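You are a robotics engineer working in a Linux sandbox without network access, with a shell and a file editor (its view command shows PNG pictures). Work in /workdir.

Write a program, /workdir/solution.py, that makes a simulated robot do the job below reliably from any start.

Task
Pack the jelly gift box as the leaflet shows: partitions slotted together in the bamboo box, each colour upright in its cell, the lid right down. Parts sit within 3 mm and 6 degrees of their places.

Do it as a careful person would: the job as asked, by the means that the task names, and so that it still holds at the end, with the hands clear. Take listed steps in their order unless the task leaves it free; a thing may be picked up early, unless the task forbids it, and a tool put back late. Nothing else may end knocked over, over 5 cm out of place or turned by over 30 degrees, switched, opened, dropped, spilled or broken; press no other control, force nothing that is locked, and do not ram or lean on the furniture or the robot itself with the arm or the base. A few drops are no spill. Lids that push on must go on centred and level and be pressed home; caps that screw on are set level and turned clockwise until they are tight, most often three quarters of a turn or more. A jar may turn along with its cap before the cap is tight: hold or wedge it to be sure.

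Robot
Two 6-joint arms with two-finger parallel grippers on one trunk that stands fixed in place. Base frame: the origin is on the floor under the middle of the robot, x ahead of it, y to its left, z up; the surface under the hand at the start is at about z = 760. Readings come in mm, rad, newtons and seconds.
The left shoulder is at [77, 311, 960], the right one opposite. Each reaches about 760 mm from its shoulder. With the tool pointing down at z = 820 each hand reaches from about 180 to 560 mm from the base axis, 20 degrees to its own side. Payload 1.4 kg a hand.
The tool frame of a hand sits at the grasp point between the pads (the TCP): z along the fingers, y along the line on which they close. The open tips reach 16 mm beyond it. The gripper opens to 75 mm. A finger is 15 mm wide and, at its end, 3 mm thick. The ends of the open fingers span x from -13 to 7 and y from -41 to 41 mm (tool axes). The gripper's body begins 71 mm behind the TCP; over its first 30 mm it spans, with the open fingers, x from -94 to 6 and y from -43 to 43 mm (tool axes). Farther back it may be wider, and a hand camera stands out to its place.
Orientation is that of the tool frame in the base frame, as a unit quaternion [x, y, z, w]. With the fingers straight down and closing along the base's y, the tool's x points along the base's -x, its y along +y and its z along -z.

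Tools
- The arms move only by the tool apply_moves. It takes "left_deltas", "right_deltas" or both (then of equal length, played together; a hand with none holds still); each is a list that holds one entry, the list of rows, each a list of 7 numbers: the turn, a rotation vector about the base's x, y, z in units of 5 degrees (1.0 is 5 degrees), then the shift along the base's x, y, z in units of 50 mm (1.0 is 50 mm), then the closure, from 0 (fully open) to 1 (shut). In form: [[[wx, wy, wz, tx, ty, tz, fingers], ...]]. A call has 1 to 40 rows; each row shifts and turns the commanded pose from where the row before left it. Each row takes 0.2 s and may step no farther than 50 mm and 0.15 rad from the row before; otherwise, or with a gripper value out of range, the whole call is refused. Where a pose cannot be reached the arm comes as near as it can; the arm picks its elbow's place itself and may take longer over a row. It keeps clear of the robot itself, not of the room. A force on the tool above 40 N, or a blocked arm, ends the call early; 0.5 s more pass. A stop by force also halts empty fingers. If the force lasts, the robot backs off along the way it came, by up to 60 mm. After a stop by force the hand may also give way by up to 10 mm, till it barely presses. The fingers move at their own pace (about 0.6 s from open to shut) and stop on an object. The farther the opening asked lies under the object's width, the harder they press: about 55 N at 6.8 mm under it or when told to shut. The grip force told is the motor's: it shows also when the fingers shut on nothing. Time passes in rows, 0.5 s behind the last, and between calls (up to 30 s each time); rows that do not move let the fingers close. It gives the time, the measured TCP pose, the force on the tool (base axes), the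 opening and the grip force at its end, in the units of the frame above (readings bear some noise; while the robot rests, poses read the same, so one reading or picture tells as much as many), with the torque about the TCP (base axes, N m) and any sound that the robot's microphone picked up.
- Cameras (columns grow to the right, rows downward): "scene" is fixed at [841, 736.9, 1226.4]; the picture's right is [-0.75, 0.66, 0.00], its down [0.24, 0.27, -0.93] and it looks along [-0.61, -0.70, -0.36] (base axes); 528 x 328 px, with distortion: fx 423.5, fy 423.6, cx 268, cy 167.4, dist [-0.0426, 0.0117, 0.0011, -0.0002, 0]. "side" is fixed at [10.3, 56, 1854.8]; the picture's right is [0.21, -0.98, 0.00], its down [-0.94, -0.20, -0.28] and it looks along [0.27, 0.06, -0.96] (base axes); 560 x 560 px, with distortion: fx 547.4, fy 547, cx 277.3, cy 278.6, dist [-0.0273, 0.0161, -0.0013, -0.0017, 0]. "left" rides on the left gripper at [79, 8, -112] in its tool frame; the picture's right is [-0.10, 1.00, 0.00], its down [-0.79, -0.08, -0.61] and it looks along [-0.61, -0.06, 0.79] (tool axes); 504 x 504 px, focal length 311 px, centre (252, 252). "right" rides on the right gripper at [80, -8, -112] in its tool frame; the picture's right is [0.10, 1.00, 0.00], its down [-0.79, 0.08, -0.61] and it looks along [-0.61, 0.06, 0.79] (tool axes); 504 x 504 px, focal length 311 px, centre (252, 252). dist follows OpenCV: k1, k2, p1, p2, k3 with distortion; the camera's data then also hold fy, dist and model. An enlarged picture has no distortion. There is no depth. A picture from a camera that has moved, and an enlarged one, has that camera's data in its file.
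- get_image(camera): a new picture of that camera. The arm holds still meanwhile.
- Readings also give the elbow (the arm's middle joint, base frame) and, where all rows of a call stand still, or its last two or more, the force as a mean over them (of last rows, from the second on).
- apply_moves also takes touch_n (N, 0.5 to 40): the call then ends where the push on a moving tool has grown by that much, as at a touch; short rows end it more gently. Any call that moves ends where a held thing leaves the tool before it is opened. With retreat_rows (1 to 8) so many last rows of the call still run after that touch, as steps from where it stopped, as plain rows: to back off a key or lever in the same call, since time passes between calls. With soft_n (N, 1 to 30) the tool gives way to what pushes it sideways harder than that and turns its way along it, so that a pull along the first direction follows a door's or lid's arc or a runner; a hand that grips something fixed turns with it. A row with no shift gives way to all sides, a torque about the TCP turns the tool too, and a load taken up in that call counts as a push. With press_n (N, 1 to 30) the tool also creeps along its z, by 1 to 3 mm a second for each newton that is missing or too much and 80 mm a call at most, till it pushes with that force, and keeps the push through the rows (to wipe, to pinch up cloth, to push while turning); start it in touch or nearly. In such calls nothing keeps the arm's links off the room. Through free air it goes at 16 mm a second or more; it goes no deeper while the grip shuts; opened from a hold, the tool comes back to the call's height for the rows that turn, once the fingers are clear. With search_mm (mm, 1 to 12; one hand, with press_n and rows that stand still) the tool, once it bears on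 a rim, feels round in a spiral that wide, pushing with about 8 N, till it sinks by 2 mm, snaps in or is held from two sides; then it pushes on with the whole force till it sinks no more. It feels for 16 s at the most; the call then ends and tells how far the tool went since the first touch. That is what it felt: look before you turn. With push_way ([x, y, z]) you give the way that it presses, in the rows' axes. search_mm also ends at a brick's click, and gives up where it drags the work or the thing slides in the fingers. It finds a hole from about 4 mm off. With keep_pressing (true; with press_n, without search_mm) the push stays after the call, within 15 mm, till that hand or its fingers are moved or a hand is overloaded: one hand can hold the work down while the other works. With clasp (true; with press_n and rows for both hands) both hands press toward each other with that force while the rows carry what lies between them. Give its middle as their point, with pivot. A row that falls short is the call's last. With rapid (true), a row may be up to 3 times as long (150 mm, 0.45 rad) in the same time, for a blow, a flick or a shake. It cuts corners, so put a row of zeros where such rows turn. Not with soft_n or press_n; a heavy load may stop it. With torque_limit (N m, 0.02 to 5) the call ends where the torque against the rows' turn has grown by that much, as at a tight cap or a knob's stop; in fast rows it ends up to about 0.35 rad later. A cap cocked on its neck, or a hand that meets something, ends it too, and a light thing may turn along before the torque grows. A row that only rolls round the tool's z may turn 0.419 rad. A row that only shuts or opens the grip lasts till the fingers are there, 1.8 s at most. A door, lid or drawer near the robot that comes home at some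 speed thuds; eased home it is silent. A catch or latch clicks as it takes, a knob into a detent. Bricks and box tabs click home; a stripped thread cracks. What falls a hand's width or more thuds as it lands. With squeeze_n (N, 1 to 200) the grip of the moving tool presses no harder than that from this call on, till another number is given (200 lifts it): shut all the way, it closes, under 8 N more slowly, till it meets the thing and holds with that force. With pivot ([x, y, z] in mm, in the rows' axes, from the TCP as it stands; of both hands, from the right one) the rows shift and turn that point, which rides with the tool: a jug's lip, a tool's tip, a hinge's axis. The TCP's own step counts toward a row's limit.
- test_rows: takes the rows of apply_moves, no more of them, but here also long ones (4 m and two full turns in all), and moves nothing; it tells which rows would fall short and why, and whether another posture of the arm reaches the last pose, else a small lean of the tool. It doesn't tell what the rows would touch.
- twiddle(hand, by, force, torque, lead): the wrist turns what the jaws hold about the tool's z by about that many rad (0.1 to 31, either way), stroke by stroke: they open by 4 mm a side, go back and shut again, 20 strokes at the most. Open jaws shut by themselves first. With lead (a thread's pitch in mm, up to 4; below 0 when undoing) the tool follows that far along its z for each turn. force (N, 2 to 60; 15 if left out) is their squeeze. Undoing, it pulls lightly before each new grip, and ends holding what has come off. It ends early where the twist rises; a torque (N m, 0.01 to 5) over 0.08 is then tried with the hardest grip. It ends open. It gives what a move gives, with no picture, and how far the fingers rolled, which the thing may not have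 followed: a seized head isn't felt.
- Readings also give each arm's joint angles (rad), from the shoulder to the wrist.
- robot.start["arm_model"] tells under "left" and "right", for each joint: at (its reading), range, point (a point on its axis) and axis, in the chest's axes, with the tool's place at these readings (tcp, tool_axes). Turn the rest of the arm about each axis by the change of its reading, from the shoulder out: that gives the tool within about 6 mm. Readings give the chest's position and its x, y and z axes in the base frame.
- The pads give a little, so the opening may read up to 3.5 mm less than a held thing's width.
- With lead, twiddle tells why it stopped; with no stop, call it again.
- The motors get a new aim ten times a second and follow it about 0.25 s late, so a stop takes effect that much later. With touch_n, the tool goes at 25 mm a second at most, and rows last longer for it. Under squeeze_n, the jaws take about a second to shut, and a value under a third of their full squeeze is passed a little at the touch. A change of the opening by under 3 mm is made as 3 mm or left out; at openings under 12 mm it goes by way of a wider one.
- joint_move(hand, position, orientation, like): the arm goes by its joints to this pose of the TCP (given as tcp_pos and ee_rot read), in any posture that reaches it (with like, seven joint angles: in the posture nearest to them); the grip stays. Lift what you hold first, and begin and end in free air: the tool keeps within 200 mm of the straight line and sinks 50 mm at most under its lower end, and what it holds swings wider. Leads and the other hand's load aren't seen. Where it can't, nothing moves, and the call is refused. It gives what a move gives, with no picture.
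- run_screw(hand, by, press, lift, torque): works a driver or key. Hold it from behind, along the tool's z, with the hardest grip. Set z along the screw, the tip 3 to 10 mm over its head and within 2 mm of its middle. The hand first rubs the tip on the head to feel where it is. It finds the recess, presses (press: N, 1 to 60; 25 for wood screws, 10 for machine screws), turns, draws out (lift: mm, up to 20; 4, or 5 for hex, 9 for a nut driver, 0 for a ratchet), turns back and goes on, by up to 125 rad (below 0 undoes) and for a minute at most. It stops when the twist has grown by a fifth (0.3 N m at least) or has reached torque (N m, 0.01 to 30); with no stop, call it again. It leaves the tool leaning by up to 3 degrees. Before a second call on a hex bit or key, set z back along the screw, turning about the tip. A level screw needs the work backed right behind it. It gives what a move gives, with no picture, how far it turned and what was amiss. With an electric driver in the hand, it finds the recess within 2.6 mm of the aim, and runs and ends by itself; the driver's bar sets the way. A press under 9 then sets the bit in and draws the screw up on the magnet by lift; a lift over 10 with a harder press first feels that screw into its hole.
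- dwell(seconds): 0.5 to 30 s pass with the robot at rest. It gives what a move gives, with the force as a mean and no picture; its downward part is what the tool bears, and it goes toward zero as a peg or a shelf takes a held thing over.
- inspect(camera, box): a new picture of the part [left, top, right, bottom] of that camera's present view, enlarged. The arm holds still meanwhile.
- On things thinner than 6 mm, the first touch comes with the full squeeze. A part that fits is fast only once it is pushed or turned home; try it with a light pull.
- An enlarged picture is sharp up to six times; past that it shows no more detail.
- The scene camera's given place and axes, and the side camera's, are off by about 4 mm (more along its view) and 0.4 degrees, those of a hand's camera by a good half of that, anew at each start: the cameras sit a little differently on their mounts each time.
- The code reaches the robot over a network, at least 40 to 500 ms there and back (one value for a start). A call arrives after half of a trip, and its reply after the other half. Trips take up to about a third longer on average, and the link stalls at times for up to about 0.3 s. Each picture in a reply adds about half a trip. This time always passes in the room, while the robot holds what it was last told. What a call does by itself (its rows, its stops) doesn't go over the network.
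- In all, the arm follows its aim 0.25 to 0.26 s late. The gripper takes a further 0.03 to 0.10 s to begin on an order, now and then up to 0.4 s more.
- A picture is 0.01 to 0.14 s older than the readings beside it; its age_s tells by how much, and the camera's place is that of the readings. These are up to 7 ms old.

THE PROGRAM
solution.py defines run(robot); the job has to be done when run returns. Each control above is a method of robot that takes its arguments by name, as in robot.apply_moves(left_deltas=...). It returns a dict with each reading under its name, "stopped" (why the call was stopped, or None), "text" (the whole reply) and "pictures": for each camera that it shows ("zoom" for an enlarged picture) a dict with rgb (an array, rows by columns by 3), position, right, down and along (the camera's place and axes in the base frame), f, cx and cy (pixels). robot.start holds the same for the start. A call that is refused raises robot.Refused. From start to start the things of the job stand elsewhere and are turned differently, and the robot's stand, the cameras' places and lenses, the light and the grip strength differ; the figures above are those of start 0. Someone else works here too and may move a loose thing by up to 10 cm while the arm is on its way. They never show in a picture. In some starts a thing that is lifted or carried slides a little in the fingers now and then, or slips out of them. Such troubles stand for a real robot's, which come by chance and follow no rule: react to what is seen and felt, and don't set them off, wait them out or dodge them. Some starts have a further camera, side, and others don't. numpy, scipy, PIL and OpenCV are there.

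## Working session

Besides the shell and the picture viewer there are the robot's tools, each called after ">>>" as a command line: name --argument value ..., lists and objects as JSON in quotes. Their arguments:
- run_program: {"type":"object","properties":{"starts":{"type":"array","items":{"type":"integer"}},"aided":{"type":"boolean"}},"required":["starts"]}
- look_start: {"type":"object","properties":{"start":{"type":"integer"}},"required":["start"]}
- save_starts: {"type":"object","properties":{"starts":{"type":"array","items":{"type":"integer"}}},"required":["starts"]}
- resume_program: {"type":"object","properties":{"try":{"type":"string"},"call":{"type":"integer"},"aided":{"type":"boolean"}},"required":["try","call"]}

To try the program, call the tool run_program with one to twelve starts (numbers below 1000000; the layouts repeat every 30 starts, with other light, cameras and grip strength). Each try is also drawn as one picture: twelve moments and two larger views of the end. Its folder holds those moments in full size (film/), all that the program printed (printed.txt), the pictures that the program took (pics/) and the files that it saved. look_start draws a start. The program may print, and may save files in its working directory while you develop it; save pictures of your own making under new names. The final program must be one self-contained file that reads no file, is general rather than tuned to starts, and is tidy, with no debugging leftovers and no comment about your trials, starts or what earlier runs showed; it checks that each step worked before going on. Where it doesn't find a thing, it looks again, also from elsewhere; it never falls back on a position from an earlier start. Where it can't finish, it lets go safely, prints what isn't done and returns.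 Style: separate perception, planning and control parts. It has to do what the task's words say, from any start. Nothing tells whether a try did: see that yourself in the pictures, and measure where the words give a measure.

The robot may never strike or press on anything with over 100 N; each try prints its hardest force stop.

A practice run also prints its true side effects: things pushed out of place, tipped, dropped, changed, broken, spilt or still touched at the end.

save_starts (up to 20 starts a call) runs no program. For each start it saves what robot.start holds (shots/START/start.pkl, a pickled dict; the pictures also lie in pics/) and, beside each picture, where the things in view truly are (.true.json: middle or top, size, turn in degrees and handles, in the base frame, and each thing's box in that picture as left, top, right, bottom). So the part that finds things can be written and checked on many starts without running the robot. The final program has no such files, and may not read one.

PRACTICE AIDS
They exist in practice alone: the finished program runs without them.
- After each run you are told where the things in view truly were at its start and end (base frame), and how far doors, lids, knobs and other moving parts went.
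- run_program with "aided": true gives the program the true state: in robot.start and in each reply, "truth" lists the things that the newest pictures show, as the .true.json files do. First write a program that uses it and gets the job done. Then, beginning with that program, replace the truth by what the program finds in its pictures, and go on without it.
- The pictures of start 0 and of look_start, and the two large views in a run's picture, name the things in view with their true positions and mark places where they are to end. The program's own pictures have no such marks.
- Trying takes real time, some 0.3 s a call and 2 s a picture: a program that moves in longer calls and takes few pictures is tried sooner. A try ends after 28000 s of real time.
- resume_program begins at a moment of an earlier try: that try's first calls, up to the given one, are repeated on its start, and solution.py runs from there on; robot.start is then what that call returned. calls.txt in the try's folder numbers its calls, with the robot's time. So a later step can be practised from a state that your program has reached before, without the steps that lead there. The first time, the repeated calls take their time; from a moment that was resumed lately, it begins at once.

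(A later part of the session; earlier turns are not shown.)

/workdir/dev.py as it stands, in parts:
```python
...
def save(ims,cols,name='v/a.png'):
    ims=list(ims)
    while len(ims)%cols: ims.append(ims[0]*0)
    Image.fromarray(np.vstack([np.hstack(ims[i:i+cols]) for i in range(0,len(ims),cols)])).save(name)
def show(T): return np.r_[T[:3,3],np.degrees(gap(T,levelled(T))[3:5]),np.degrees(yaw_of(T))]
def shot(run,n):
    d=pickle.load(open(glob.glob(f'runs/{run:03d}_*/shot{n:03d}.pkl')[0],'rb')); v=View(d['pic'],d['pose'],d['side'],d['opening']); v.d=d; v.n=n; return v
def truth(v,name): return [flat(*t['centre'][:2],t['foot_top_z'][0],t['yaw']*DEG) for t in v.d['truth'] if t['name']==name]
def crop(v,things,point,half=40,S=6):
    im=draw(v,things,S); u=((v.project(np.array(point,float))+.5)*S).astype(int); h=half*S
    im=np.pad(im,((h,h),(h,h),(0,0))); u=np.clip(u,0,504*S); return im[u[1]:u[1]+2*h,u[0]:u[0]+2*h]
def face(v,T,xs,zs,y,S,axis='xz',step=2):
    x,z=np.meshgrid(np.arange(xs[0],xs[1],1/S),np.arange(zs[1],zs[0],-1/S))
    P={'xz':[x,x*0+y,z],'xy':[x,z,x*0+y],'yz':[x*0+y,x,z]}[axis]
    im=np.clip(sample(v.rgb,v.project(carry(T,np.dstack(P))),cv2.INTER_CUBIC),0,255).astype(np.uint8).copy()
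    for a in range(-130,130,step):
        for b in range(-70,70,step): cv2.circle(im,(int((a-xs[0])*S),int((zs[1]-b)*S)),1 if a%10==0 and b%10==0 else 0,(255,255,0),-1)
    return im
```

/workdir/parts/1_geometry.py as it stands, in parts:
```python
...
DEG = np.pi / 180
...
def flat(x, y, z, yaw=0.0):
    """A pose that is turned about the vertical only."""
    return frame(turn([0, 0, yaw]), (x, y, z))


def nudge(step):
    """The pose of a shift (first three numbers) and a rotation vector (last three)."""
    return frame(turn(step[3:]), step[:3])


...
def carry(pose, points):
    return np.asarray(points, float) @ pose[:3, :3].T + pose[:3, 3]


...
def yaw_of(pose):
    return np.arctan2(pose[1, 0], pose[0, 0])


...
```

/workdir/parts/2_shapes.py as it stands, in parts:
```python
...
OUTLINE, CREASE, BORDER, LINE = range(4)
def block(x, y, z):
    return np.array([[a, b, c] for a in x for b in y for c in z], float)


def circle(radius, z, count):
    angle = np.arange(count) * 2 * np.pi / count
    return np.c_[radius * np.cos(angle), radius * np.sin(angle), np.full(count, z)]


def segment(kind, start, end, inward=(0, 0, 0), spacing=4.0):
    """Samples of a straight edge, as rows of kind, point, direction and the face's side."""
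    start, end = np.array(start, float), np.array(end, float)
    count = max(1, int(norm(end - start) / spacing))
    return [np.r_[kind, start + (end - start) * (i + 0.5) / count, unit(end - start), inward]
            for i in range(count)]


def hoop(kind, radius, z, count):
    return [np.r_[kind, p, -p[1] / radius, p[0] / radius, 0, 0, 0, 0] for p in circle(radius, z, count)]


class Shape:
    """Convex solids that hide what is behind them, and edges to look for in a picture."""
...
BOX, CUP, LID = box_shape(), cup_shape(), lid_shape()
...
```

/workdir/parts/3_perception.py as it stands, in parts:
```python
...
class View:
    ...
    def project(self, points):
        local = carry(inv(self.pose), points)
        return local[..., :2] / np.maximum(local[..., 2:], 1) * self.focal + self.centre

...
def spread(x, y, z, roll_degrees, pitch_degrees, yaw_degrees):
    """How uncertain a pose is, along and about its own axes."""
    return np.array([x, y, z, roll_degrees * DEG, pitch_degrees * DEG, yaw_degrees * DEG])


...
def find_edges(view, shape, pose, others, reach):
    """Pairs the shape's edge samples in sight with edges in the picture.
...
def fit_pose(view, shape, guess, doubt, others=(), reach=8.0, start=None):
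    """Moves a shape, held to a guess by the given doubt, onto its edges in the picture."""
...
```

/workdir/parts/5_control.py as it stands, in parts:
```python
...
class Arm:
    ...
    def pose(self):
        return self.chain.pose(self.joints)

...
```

View /workdir/v/a.png

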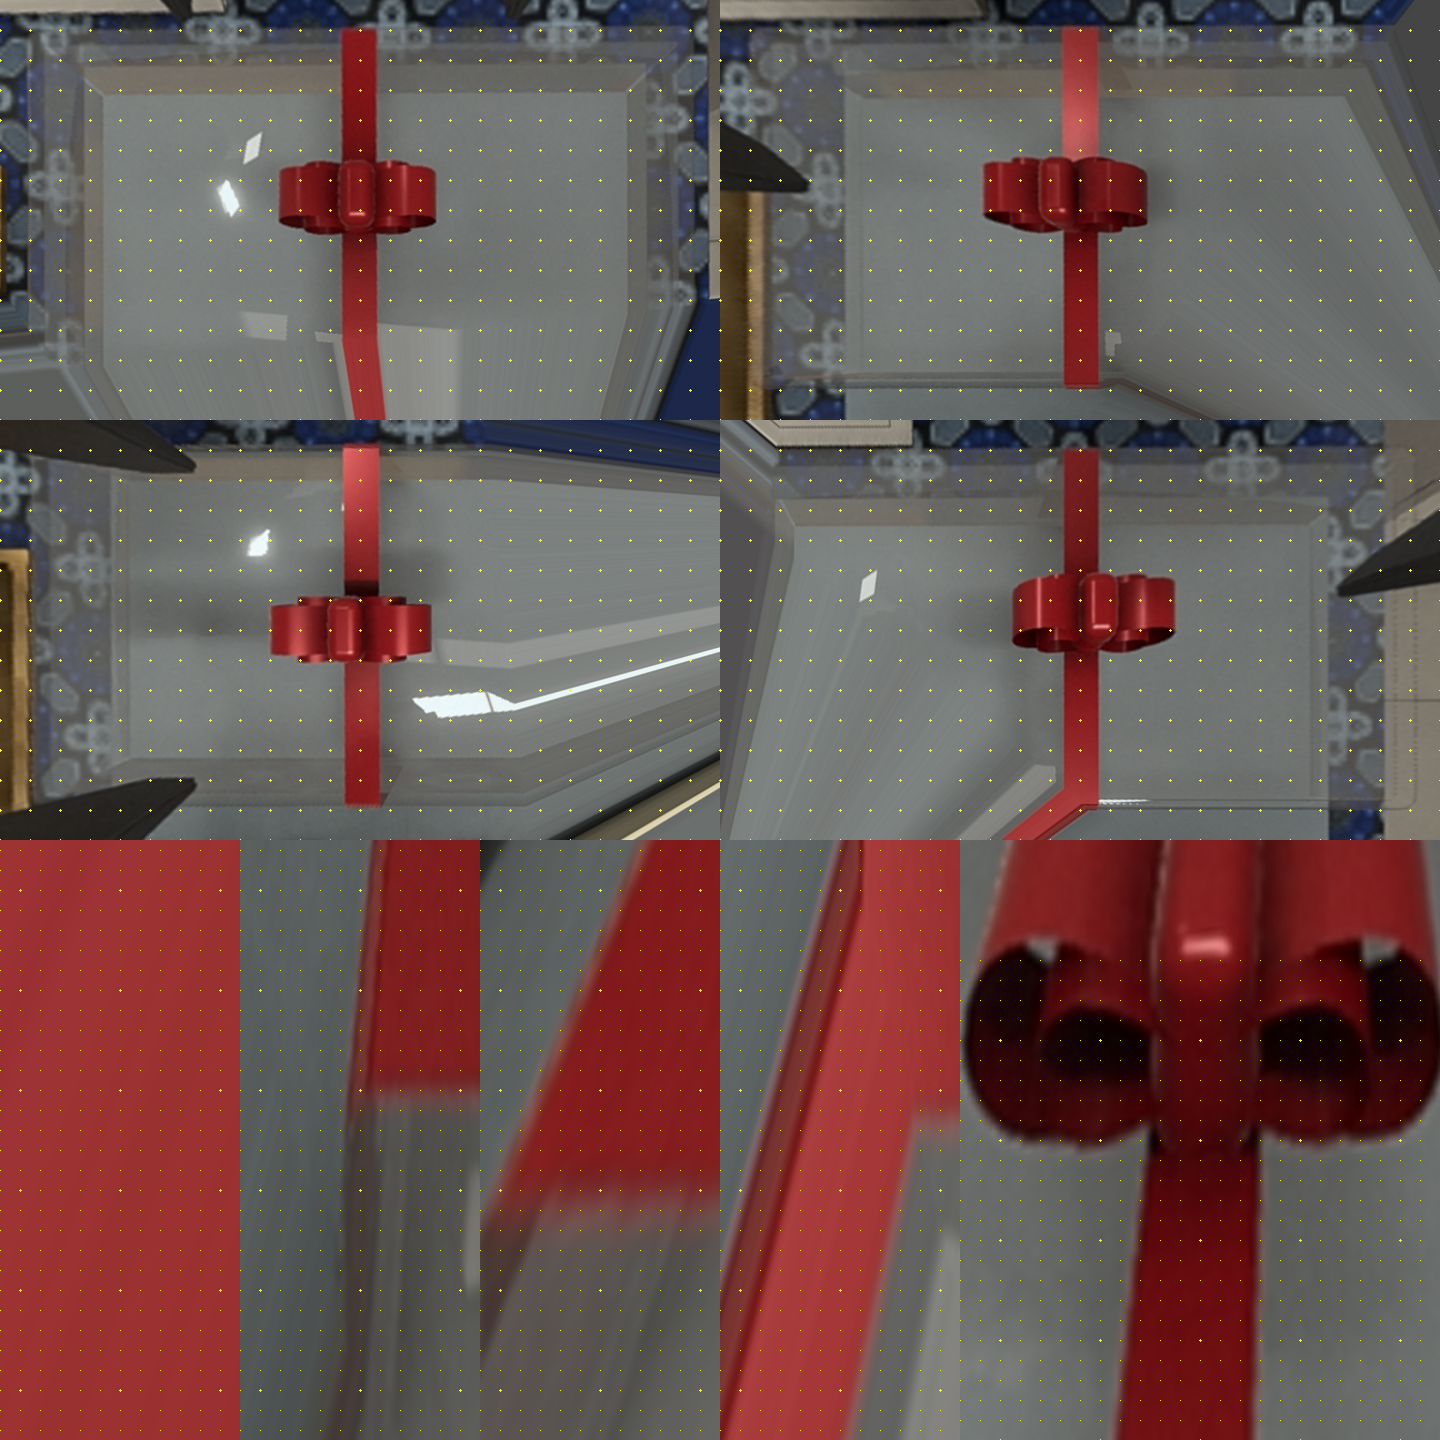

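```bash
cd /workdir; cat > t5.py <<'E'
from dev import *
def lid(a,H,b,zb,w):
    solids=[block((-w,w),(-a,a),(H-.3,H)),block((-24,24),(-10,10),(H,67))]; edges=[]
    for e in (-1,1):
        solids.append(np.array([[x,e*(y-t),z] for x in (-w,w) for y,z in ((a,H),(b,zb)) for t in (0,.3)]))
        for x in (-w,w):
            edges+=segment(OUTLINE,(x,12*e,H),(x,(a-1)*e,H))+segment(OUTLINE,(x,a*e,H-.01),(x,b*e,zb))[:8]
        edges+=segment(OUTLINE,(-4.5,a*e,H),(4.5,a*e,H),spacing=1.5)+segment(OUTLINE,(-4.5,b*e,zb),(4.5,b*e,zb),spacing=1.5)
    return Shape(solids,edges,outline='red')
V=[shot(11,n) for n in (13,17,18,19,20,21,22,23,24,25)]
T0=flat(479.5,-318.3,766,-89.7*DEG); g=np.array([59.6,47.8,60,10,6])
for it in range(4):
    S=lid(*g); M=[];Ts=[]
    for v in V:
        f=fit_pose(v,S,T0,spread(1,1,.3,.1,.1,.2),reach=6); Ts.append(f.pose)
        p,u,n,w=find_edges(v,S,f.pose,(),6 if it<2 else 2.5); idx=[int(norm(S.points-q,axis=1).argmin()) for q in p]; M.append((idx,u,n,w))
        if it==3: print(v.n,show(f.pose),'%.2f'%f.support,f.count)
    def res(x):
        P=lid(*x[:5]).points; d=x[5:].reshape(-1,3)
        return np.concatenate([((v.project(carry(flat(*e)@T0,P[i]))-u)*n).sum(1)*w for v,e,(i,u,n,w) in zip(V,d,M)]+[(d[:,:2]-d[:,:2].mean(0)).ravel()*2,d[:,2]*3])
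    r=least_squares(res,np.r_[g,np.zeros(30)],loss='cauchy',f_scale=.5,max_nfev=15); g=r.x[:5]; T0=flat(*r.x[5:].reshape(-1,3).mean(0)*[1,1,0])@T0; print(g,show(T0))
o=[crop(v,[(S,T)],carry(T,[0,-25,35]),100,2) for v,T in zip(V,Ts) if v.n in (13,17,18,19,22,23,24,25)]
# cups
def cup(r): return Shape([np.vstack([circle(14.5,0,16),circle(17.5,38,16)])],hoop(LINE,r,38,60),face='white')
for n in (26,27,28,29):
    v=shot(11,n)
    for T in truth(v,'jelly cup'):
        T=flat(-3.5,3,0)@T; f=fit_pose(v,CUP,T,spread(8,8,.1,.1,.1,.1),reach=12)
        if f.count>30:
            p,u,nn,w=find_edges(v,CUP,f.pose,(),2); g2=fit_pose(v,CUP,f.pose,spread(8,8,8,9,9,.1),reach=3)
            rr=least_squares(lambda x:((v.project(carry(f.pose,p*[x[0],x[0],1]+[x[1],x[2],0]))-u)*nn).sum(1)*w,[1,0,0],loss='cauchy',f_scale=.5).x
            print(n,show(f.pose)[:2],'%.2f'%f.support,f.count,'r %.2f'%(rr[0]*15.3),show(g2.pose)[2:5])
            if n>26 and len(o)<12: o.append(cv2.resize(face(v,flat(*f.pose[:3,3],yaw_of(v.pose@nudge([0,0,0,0,0,0]))),(-20,20),(-20,20),38,10,'xy'),(400,400)) if len(o)%2 else crop(v,[(Shape([CUP.corners],hoop(LINE,17.5,38,40)+hoop(LINE,14.5,0,40)),f.pose)],carry(f.pose,[0,0,22]),50,4))
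save(o,4)
E
python t5.py
```

```text
[60.98 45.64 62.04  9.66  5.86] [ 479.4 -318.1  766.     0.     0.   -89.7]
[60.99 45.64 62.25  9.53  5.87] [ 479.41 -318.09  766.      0.      0.    -89.7 ]
[60.99 45.62 62.3   9.53  5.87] [ 479.43 -318.09  766.      0.      0.    -89.7 ]
13 [ 479.45 -317.78  766.     -0.     -0.    -89.7 ] 0.79 49
17 [ 479.46 -318.11  765.98    0.      0.    -89.74] 0.79 46
18 [ 479.22 -318.53  765.98    0.     -0.    -89.69] 0.62 33
19 [ 479.56 -317.74  766.02   -0.     -0.    -89.64] 0.97 66
20 [ 479.25 -317.61  765.99    0.      0.    -89.64] 1.00 46
21 [ 479.63 -318.16  766.02    0.     -0.    -89.69] 1.00 40
22 [ 479.73 -317.41  766.07   -0.     -0.01  -89.64] 0.82 51
23 [ 479.66 -317.96  766.      0.     -0.    -89.62] 0.71 48
24 [ 479.46 -318.97  766.04    0.01   -0.    -89.72] 0.84 41
25 [ 479.17 -318.43  765.96    0.      0.    -89.71] 0.78 53
[60.99 45.63 62.36  9.53  5.87] [ 479.43 -318.09  766.      0.      0.    -89.7 ]
26 [312.63 180.04] 1.00 36 r 15.26 [763.81   0.71   0.41]
26 [318.66 123.55] 1.00 60 r 15.18 [762.19  -0.01   0.81]
26 [388.23 271.04] 1.00 60 r 15.20 [762.58   0.27   0.59]
26 [381.37 137.82] 1.00 60 r 15.11 [761.68   0.33   0.58]
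26 [454.61 267.54] 1.00 60 r 15.11 [761.73   0.3    0.77]
26 [449.93 199.16] 0.55 33 r 16.11 [773.42  -2.45  -5.01]
26 [447.65 134.7 ] 1.00 60 r 15.02 [761.     0.5    0.73]
27 [320.02 272.5 ] 0.77 46 r 15.01 [762.09   0.41   0.44]
27 [310.97 179.59] 0.58 35 r 14.90 [761.39   0.4    0.46]
27 [385.36 269.11] 0.77 46 r 14.88 [761.2    0.37   0.46]
27 [377.49 139.46] 0.75 45 r 14.75 [760.26   0.31   0.13]
27 [449.89 265.7 ] 0.85 51 r 14.77 [760.65   0.34   0.32]
28 [320.97 272.26] 1.00 48 r 15.10 [762.58   0.27   0.36]
28 [312.2  178.26] 0.85 51 r 15.02 [762.12   0.41   0.34]
28 [386.83 268.47] 0.88 53 r 15.01 [761.99   0.25   0.4 ]
28 [379.62 136.63] 0.93 56 r 14.86 [761.07   0.31   0.39]
28 [451.95 264.89] 0.85 51 r 14.89 [761.17   0.3    0.28]
28 [444.27 134.55] 0.85 51 r 14.76 [760.55   0.24   0.14]
29 [313.52 177.52] 0.92 55 r 15.19 [763.81  -0.61   1.07]
29 [319.4  121.09] 1.00 60 r 15.12 [762.78   0.17   0.32]
29 [450.72 197.9 ] 0.97 58 r 14.98 [761.82   0.13   0.27]
```

View /workdir/v/a.png

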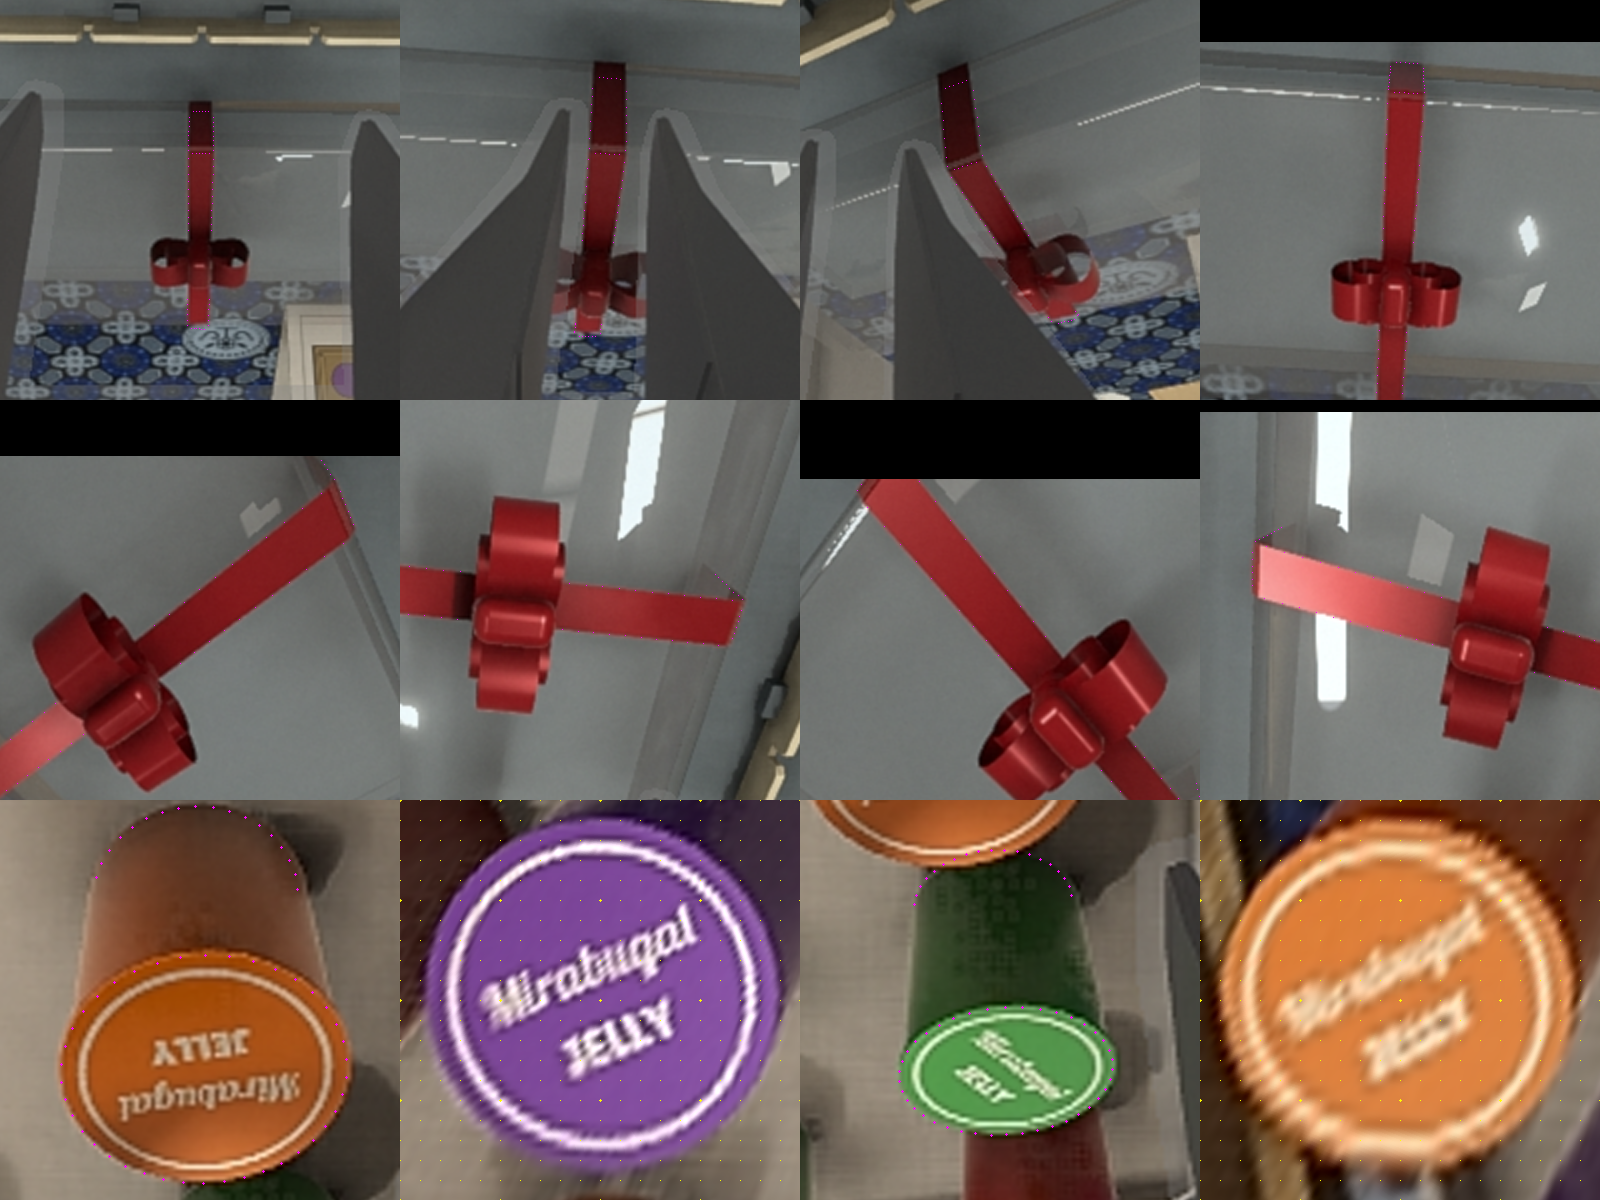

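```bash
cd /workdir; cat > t5.py <<'E'
from dev import *
def lid(a,H,a2,H2,b,zb,w):
    solids=[block((-w,w),(-a,a),(H-.3,H)),block((-24,24),(-10,10),(H,67))]; edges=[]
    for e in (-1,1):
        prof=[(12,H),(a,H),(a2,H2),(b,zb)]
        for p,q in zip(prof[1:],prof[2:]): solids.append(np.array([[x,e*(y-t),z-t] for x in (-w,w) for y,z in (p,q) for t in (0,.2)]))
        for x in (-w,w):
            edges+=segment(OUTLINE,(x,12*e,H),(x,(a-1)*e,H))[:11]+segment(OUTLINE,(x,a2*e,H2),(x,b*e,zb))[:9]
        for y,z in prof[1:]: edges+=segment(OUTLINE,(-4.5,y*e,z),(4.5,y*e,z),spacing=1.5)
    return Shape(solids,edges,outline='red')
V=[shot(11,n) for n in (13,14,15,16,17,18,19,20,21,22,23,24,25)]
T0=flat(479.5,-318.3,766,-89.7*DEG); g=np.array([59.3,47.8,61,45,62,3,5.9])
for it in range(5):
    S=lid(*g); M=[];Ts=[]
    for v in V:
        f=fit_pose(v,S,T0,spread(1,1,1,.1,.1,.2),reach=6); Ts.append(f.pose)
        p,u,n,w=find_edges(v,S,f.pose,(),6 if it<2 else 2.5); idx=[int(norm(S.points-q,axis=1).argmin()) for q in p]; M.append((idx,u,n,w))
        if it==4: print(v.n,show(f.pose),'%.2f'%f.support,f.count)
    def res(x):
        P=lid(*x[:7]).points; d=x[7:].reshape(-1,3)
        return np.concatenate([((v.project(carry(flat(*e)@T0,P[i]))-u)*n).sum(1)*w for v,e,(i,u,n,w) in zip(V,d,M)]+[(d[:,:2]-d[:,:2].mean(0)).ravel()*.7,d[:,2]*.7,(x[:7]-g)*.2])
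    r=least_squares(res,np.r_[g,np.zeros(39)],loss='cauchy',f_scale=.5,max_nfev=10); g=r.x[:7]; T0=flat(*r.x[7:].reshape(-1,3).mean(0)*[1,1,0])@T0; print(g,show(T0))
o=[face(v,T,(-70,-50),(-4,54),6,10,'yz') for v,T in zip(V,Ts) if v.n in (14,15,16,18)]+[face(v,T,(-20,20),(-4,54),-61.5,10,'xz') for v,T in zip(V,Ts) if v.n in (17,)]
Image.fromarray(np.hstack(o)).save('v/a.png')
E
python t5.py
```

```text
[60.25 46.27 61.27 44.91 62.87  2.57  5.84] [ 479.42 -318.22  766.      0.      0.    -89.7 ]Traceback (most recent call last):
  File "/workdir/t5.py", line 22, in <module>
    r=least_squares(res,np.r_[g,np.zeros(39)],loss='cauchy',f_scale=.5,max_nfev=10); g=r.x[:7]; T0=flat(*r.x[7:].reshape(-1,3).mean(0)*[1,1,0])@T0; print(g,show(T0))
    return func(*args, **kwargs)
    result = trf(vector_fun.fun, vector_fun.jac, x0, f0, J0, lb, ub, ftol, xtol,
                 gtol, max_nfev, x_scale, loss_function, tr_solver,
                 tr_options.copy(), verbose, callback=callback_wrapped)
    return trf_no_bounds(
        fun, jac, x0, f0, J0, ftol, xtol, gtol, max_nfev, x_scale,
        loss_function, tr_solver, tr_options, verbose, callback=callback)
    f_new = fun(x_new)
    self._update_fun()
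    ~~~~~~~~~~~~~~~~^^
    self.f = self.fun_wrapped(xp_copy(self.x))
             ~~~~~~~~~~~~~~~~^^^^^^^^^^^^^^^^^
    return np.atleast_1d(self.fun(x))
                         ~~~~~~~~^^^
    return self.f(x, *self.args, **self.kwargs)
           ~~~~~~^^^^^^^^^^^^^^^^^^^^^^^^^^^^^^
  File "/workdir/t5.py", line 21, in res
    return np.concatenate([((v.project(carry(flat(*e)@T0,P[i]))-u)*n).sum(1)*w for v,e,(i,u,n,w) in zip(V,d,M)]+[(d[:,:2]-d[:,:2].mean(0)).ravel()*.7,d[:,2]*.7,(x[:7]-g)*.2])
                                                         ~^^^
IndexError: index 108 is out of bounds for axis 0 with size 108
```

View /workdir/v/a.png

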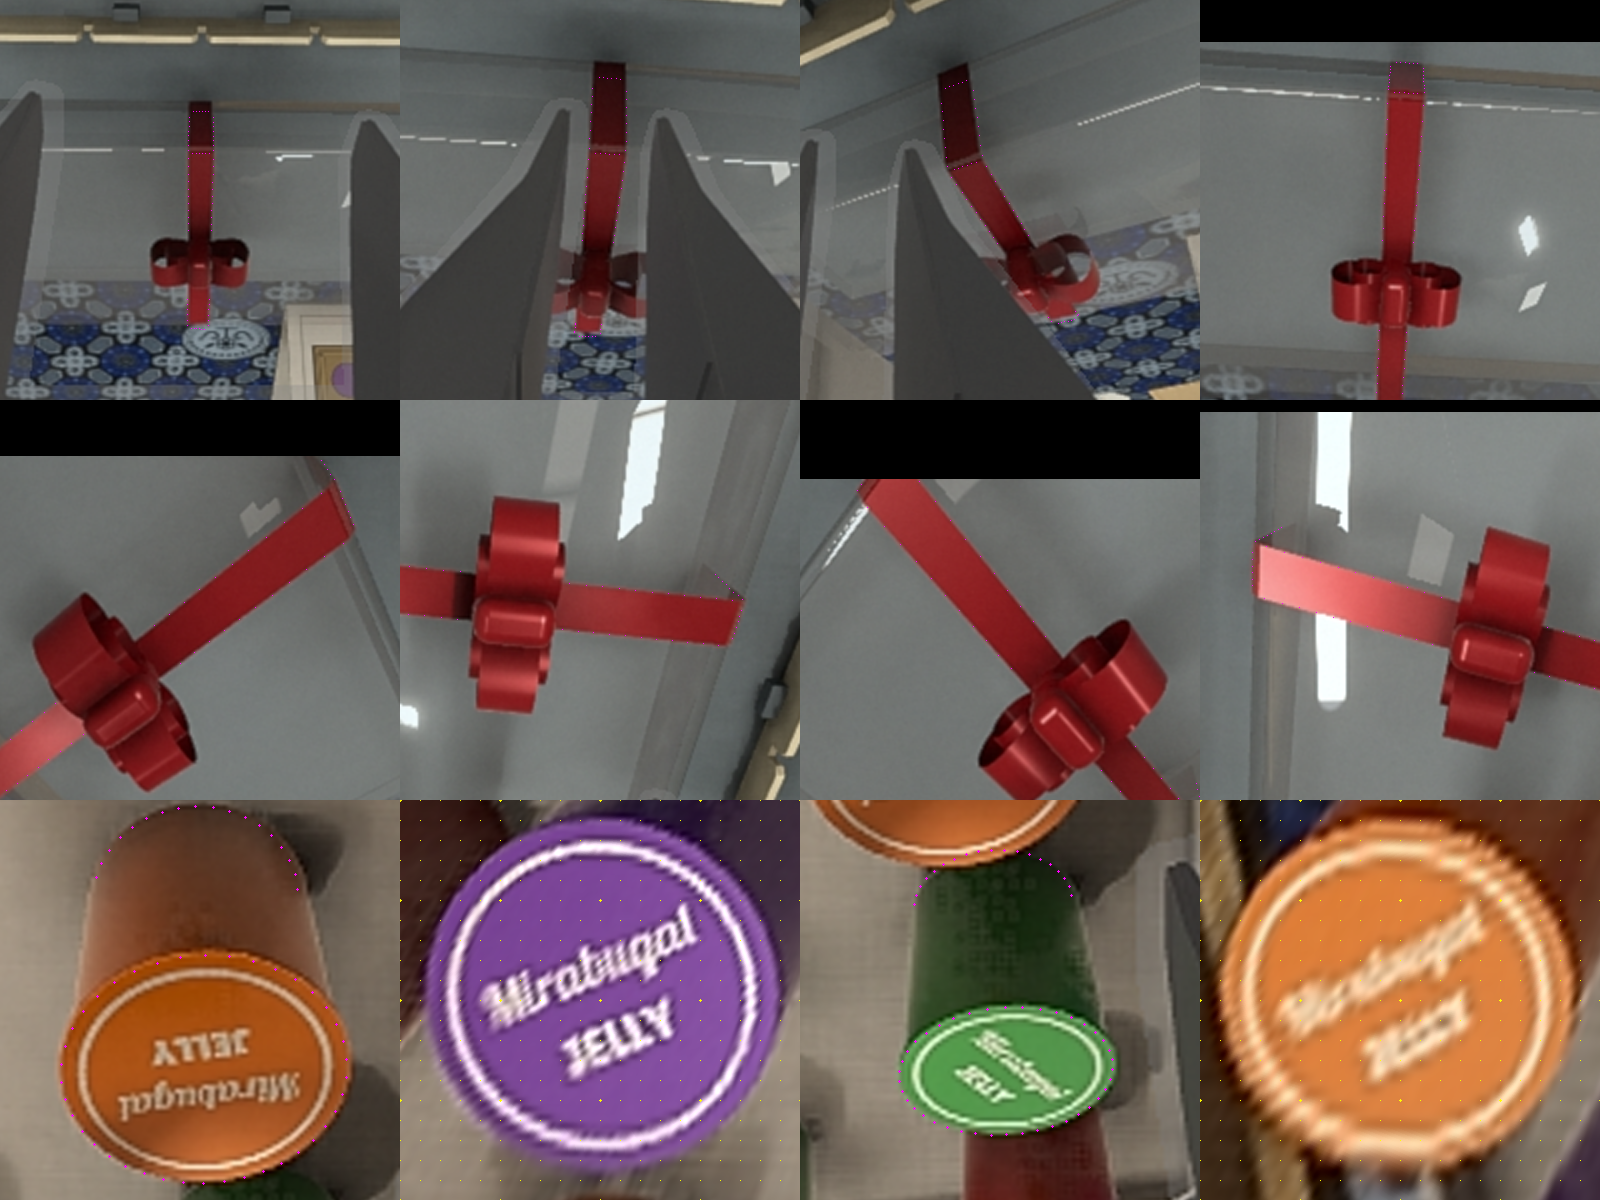

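```bash
cd /workdir; sed -i 's/\[:11\]/[:10]/; s/\[:9\]/[:8]/; s/(x,b\*e,zb))/(x,b*e,zb),spacing=4.5)/' t5.py; python t5.py 2>&1 | tail -19; python -c "
from PIL import Image
im=Image.open('v/a.png'); print(im.size); im.resize((im.width*3//4,im.height*3//4)).save('v/a.png')"
```

```text
[60.68 45.53 61.34 44.83 63.03  2.39  5.86] [ 479.4 -318.3  766.     0.     0.   -89.7]
[60.78 45.27 61.19 45.03 63.45  2.12  5.87] [ 479.41 -318.16  766.      0.      0.    -89.7 ]
[60.69 45.09 61.17 45.11 63.76  2.    5.88] [ 479.42 -318.14  766.      0.      0.    -89.7 ]
[60.67 45.01 61.56 44.15 63.63  2.08  5.88] [ 479.5  -318.15  766.      0.      0.    -89.7 ]
13 [ 479.55 -317.78  765.95   -0.      0.    -89.69] 0.86 50
14 [ 479.51 -318.37  765.79    0.     -0.    -89.7 ] 0.42 10
15 [ 479.27 -318.13  765.9     0.      0.    -89.71] 0.75 18
16 [ 478.94 -318.07  765.6    -0.     -0.    -89.7 ] 1.00 9
17 [ 479.13 -318.03  765.13   -0.      0.01  -89.73] 0.88 45
18 [ 479.29 -318.82  765.73    0.01    0.    -89.67] 0.84 41
19 [ 479.87 -317.74  766.24   -0.      0.    -89.65] 0.81 52
20 [ 479.51 -317.58  766.02    0.      0.    -89.64] 1.00 43
21 [ 480.01 -318.14  766.52    0.     -0.    -89.68] 1.00 37
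22 [ 480.15 -317.33  766.34   -0.01   -0.    -89.65] 0.82 46
23 [ 480.12 -318.05  766.98    0.     -0.    -89.62] 0.78 51
24 [ 479.78 -319.11  766.27    0.01   -0.    -89.74] 0.83 38
25 [ 479.26 -318.61  765.78    0.     -0.    -89.72] 0.76 50
[60.59 44.98 61.44 44.46 63.89  1.97  5.89] [ 479.54 -318.14  766.      0.      0.    -89.7 ]
(1200, 580)
```

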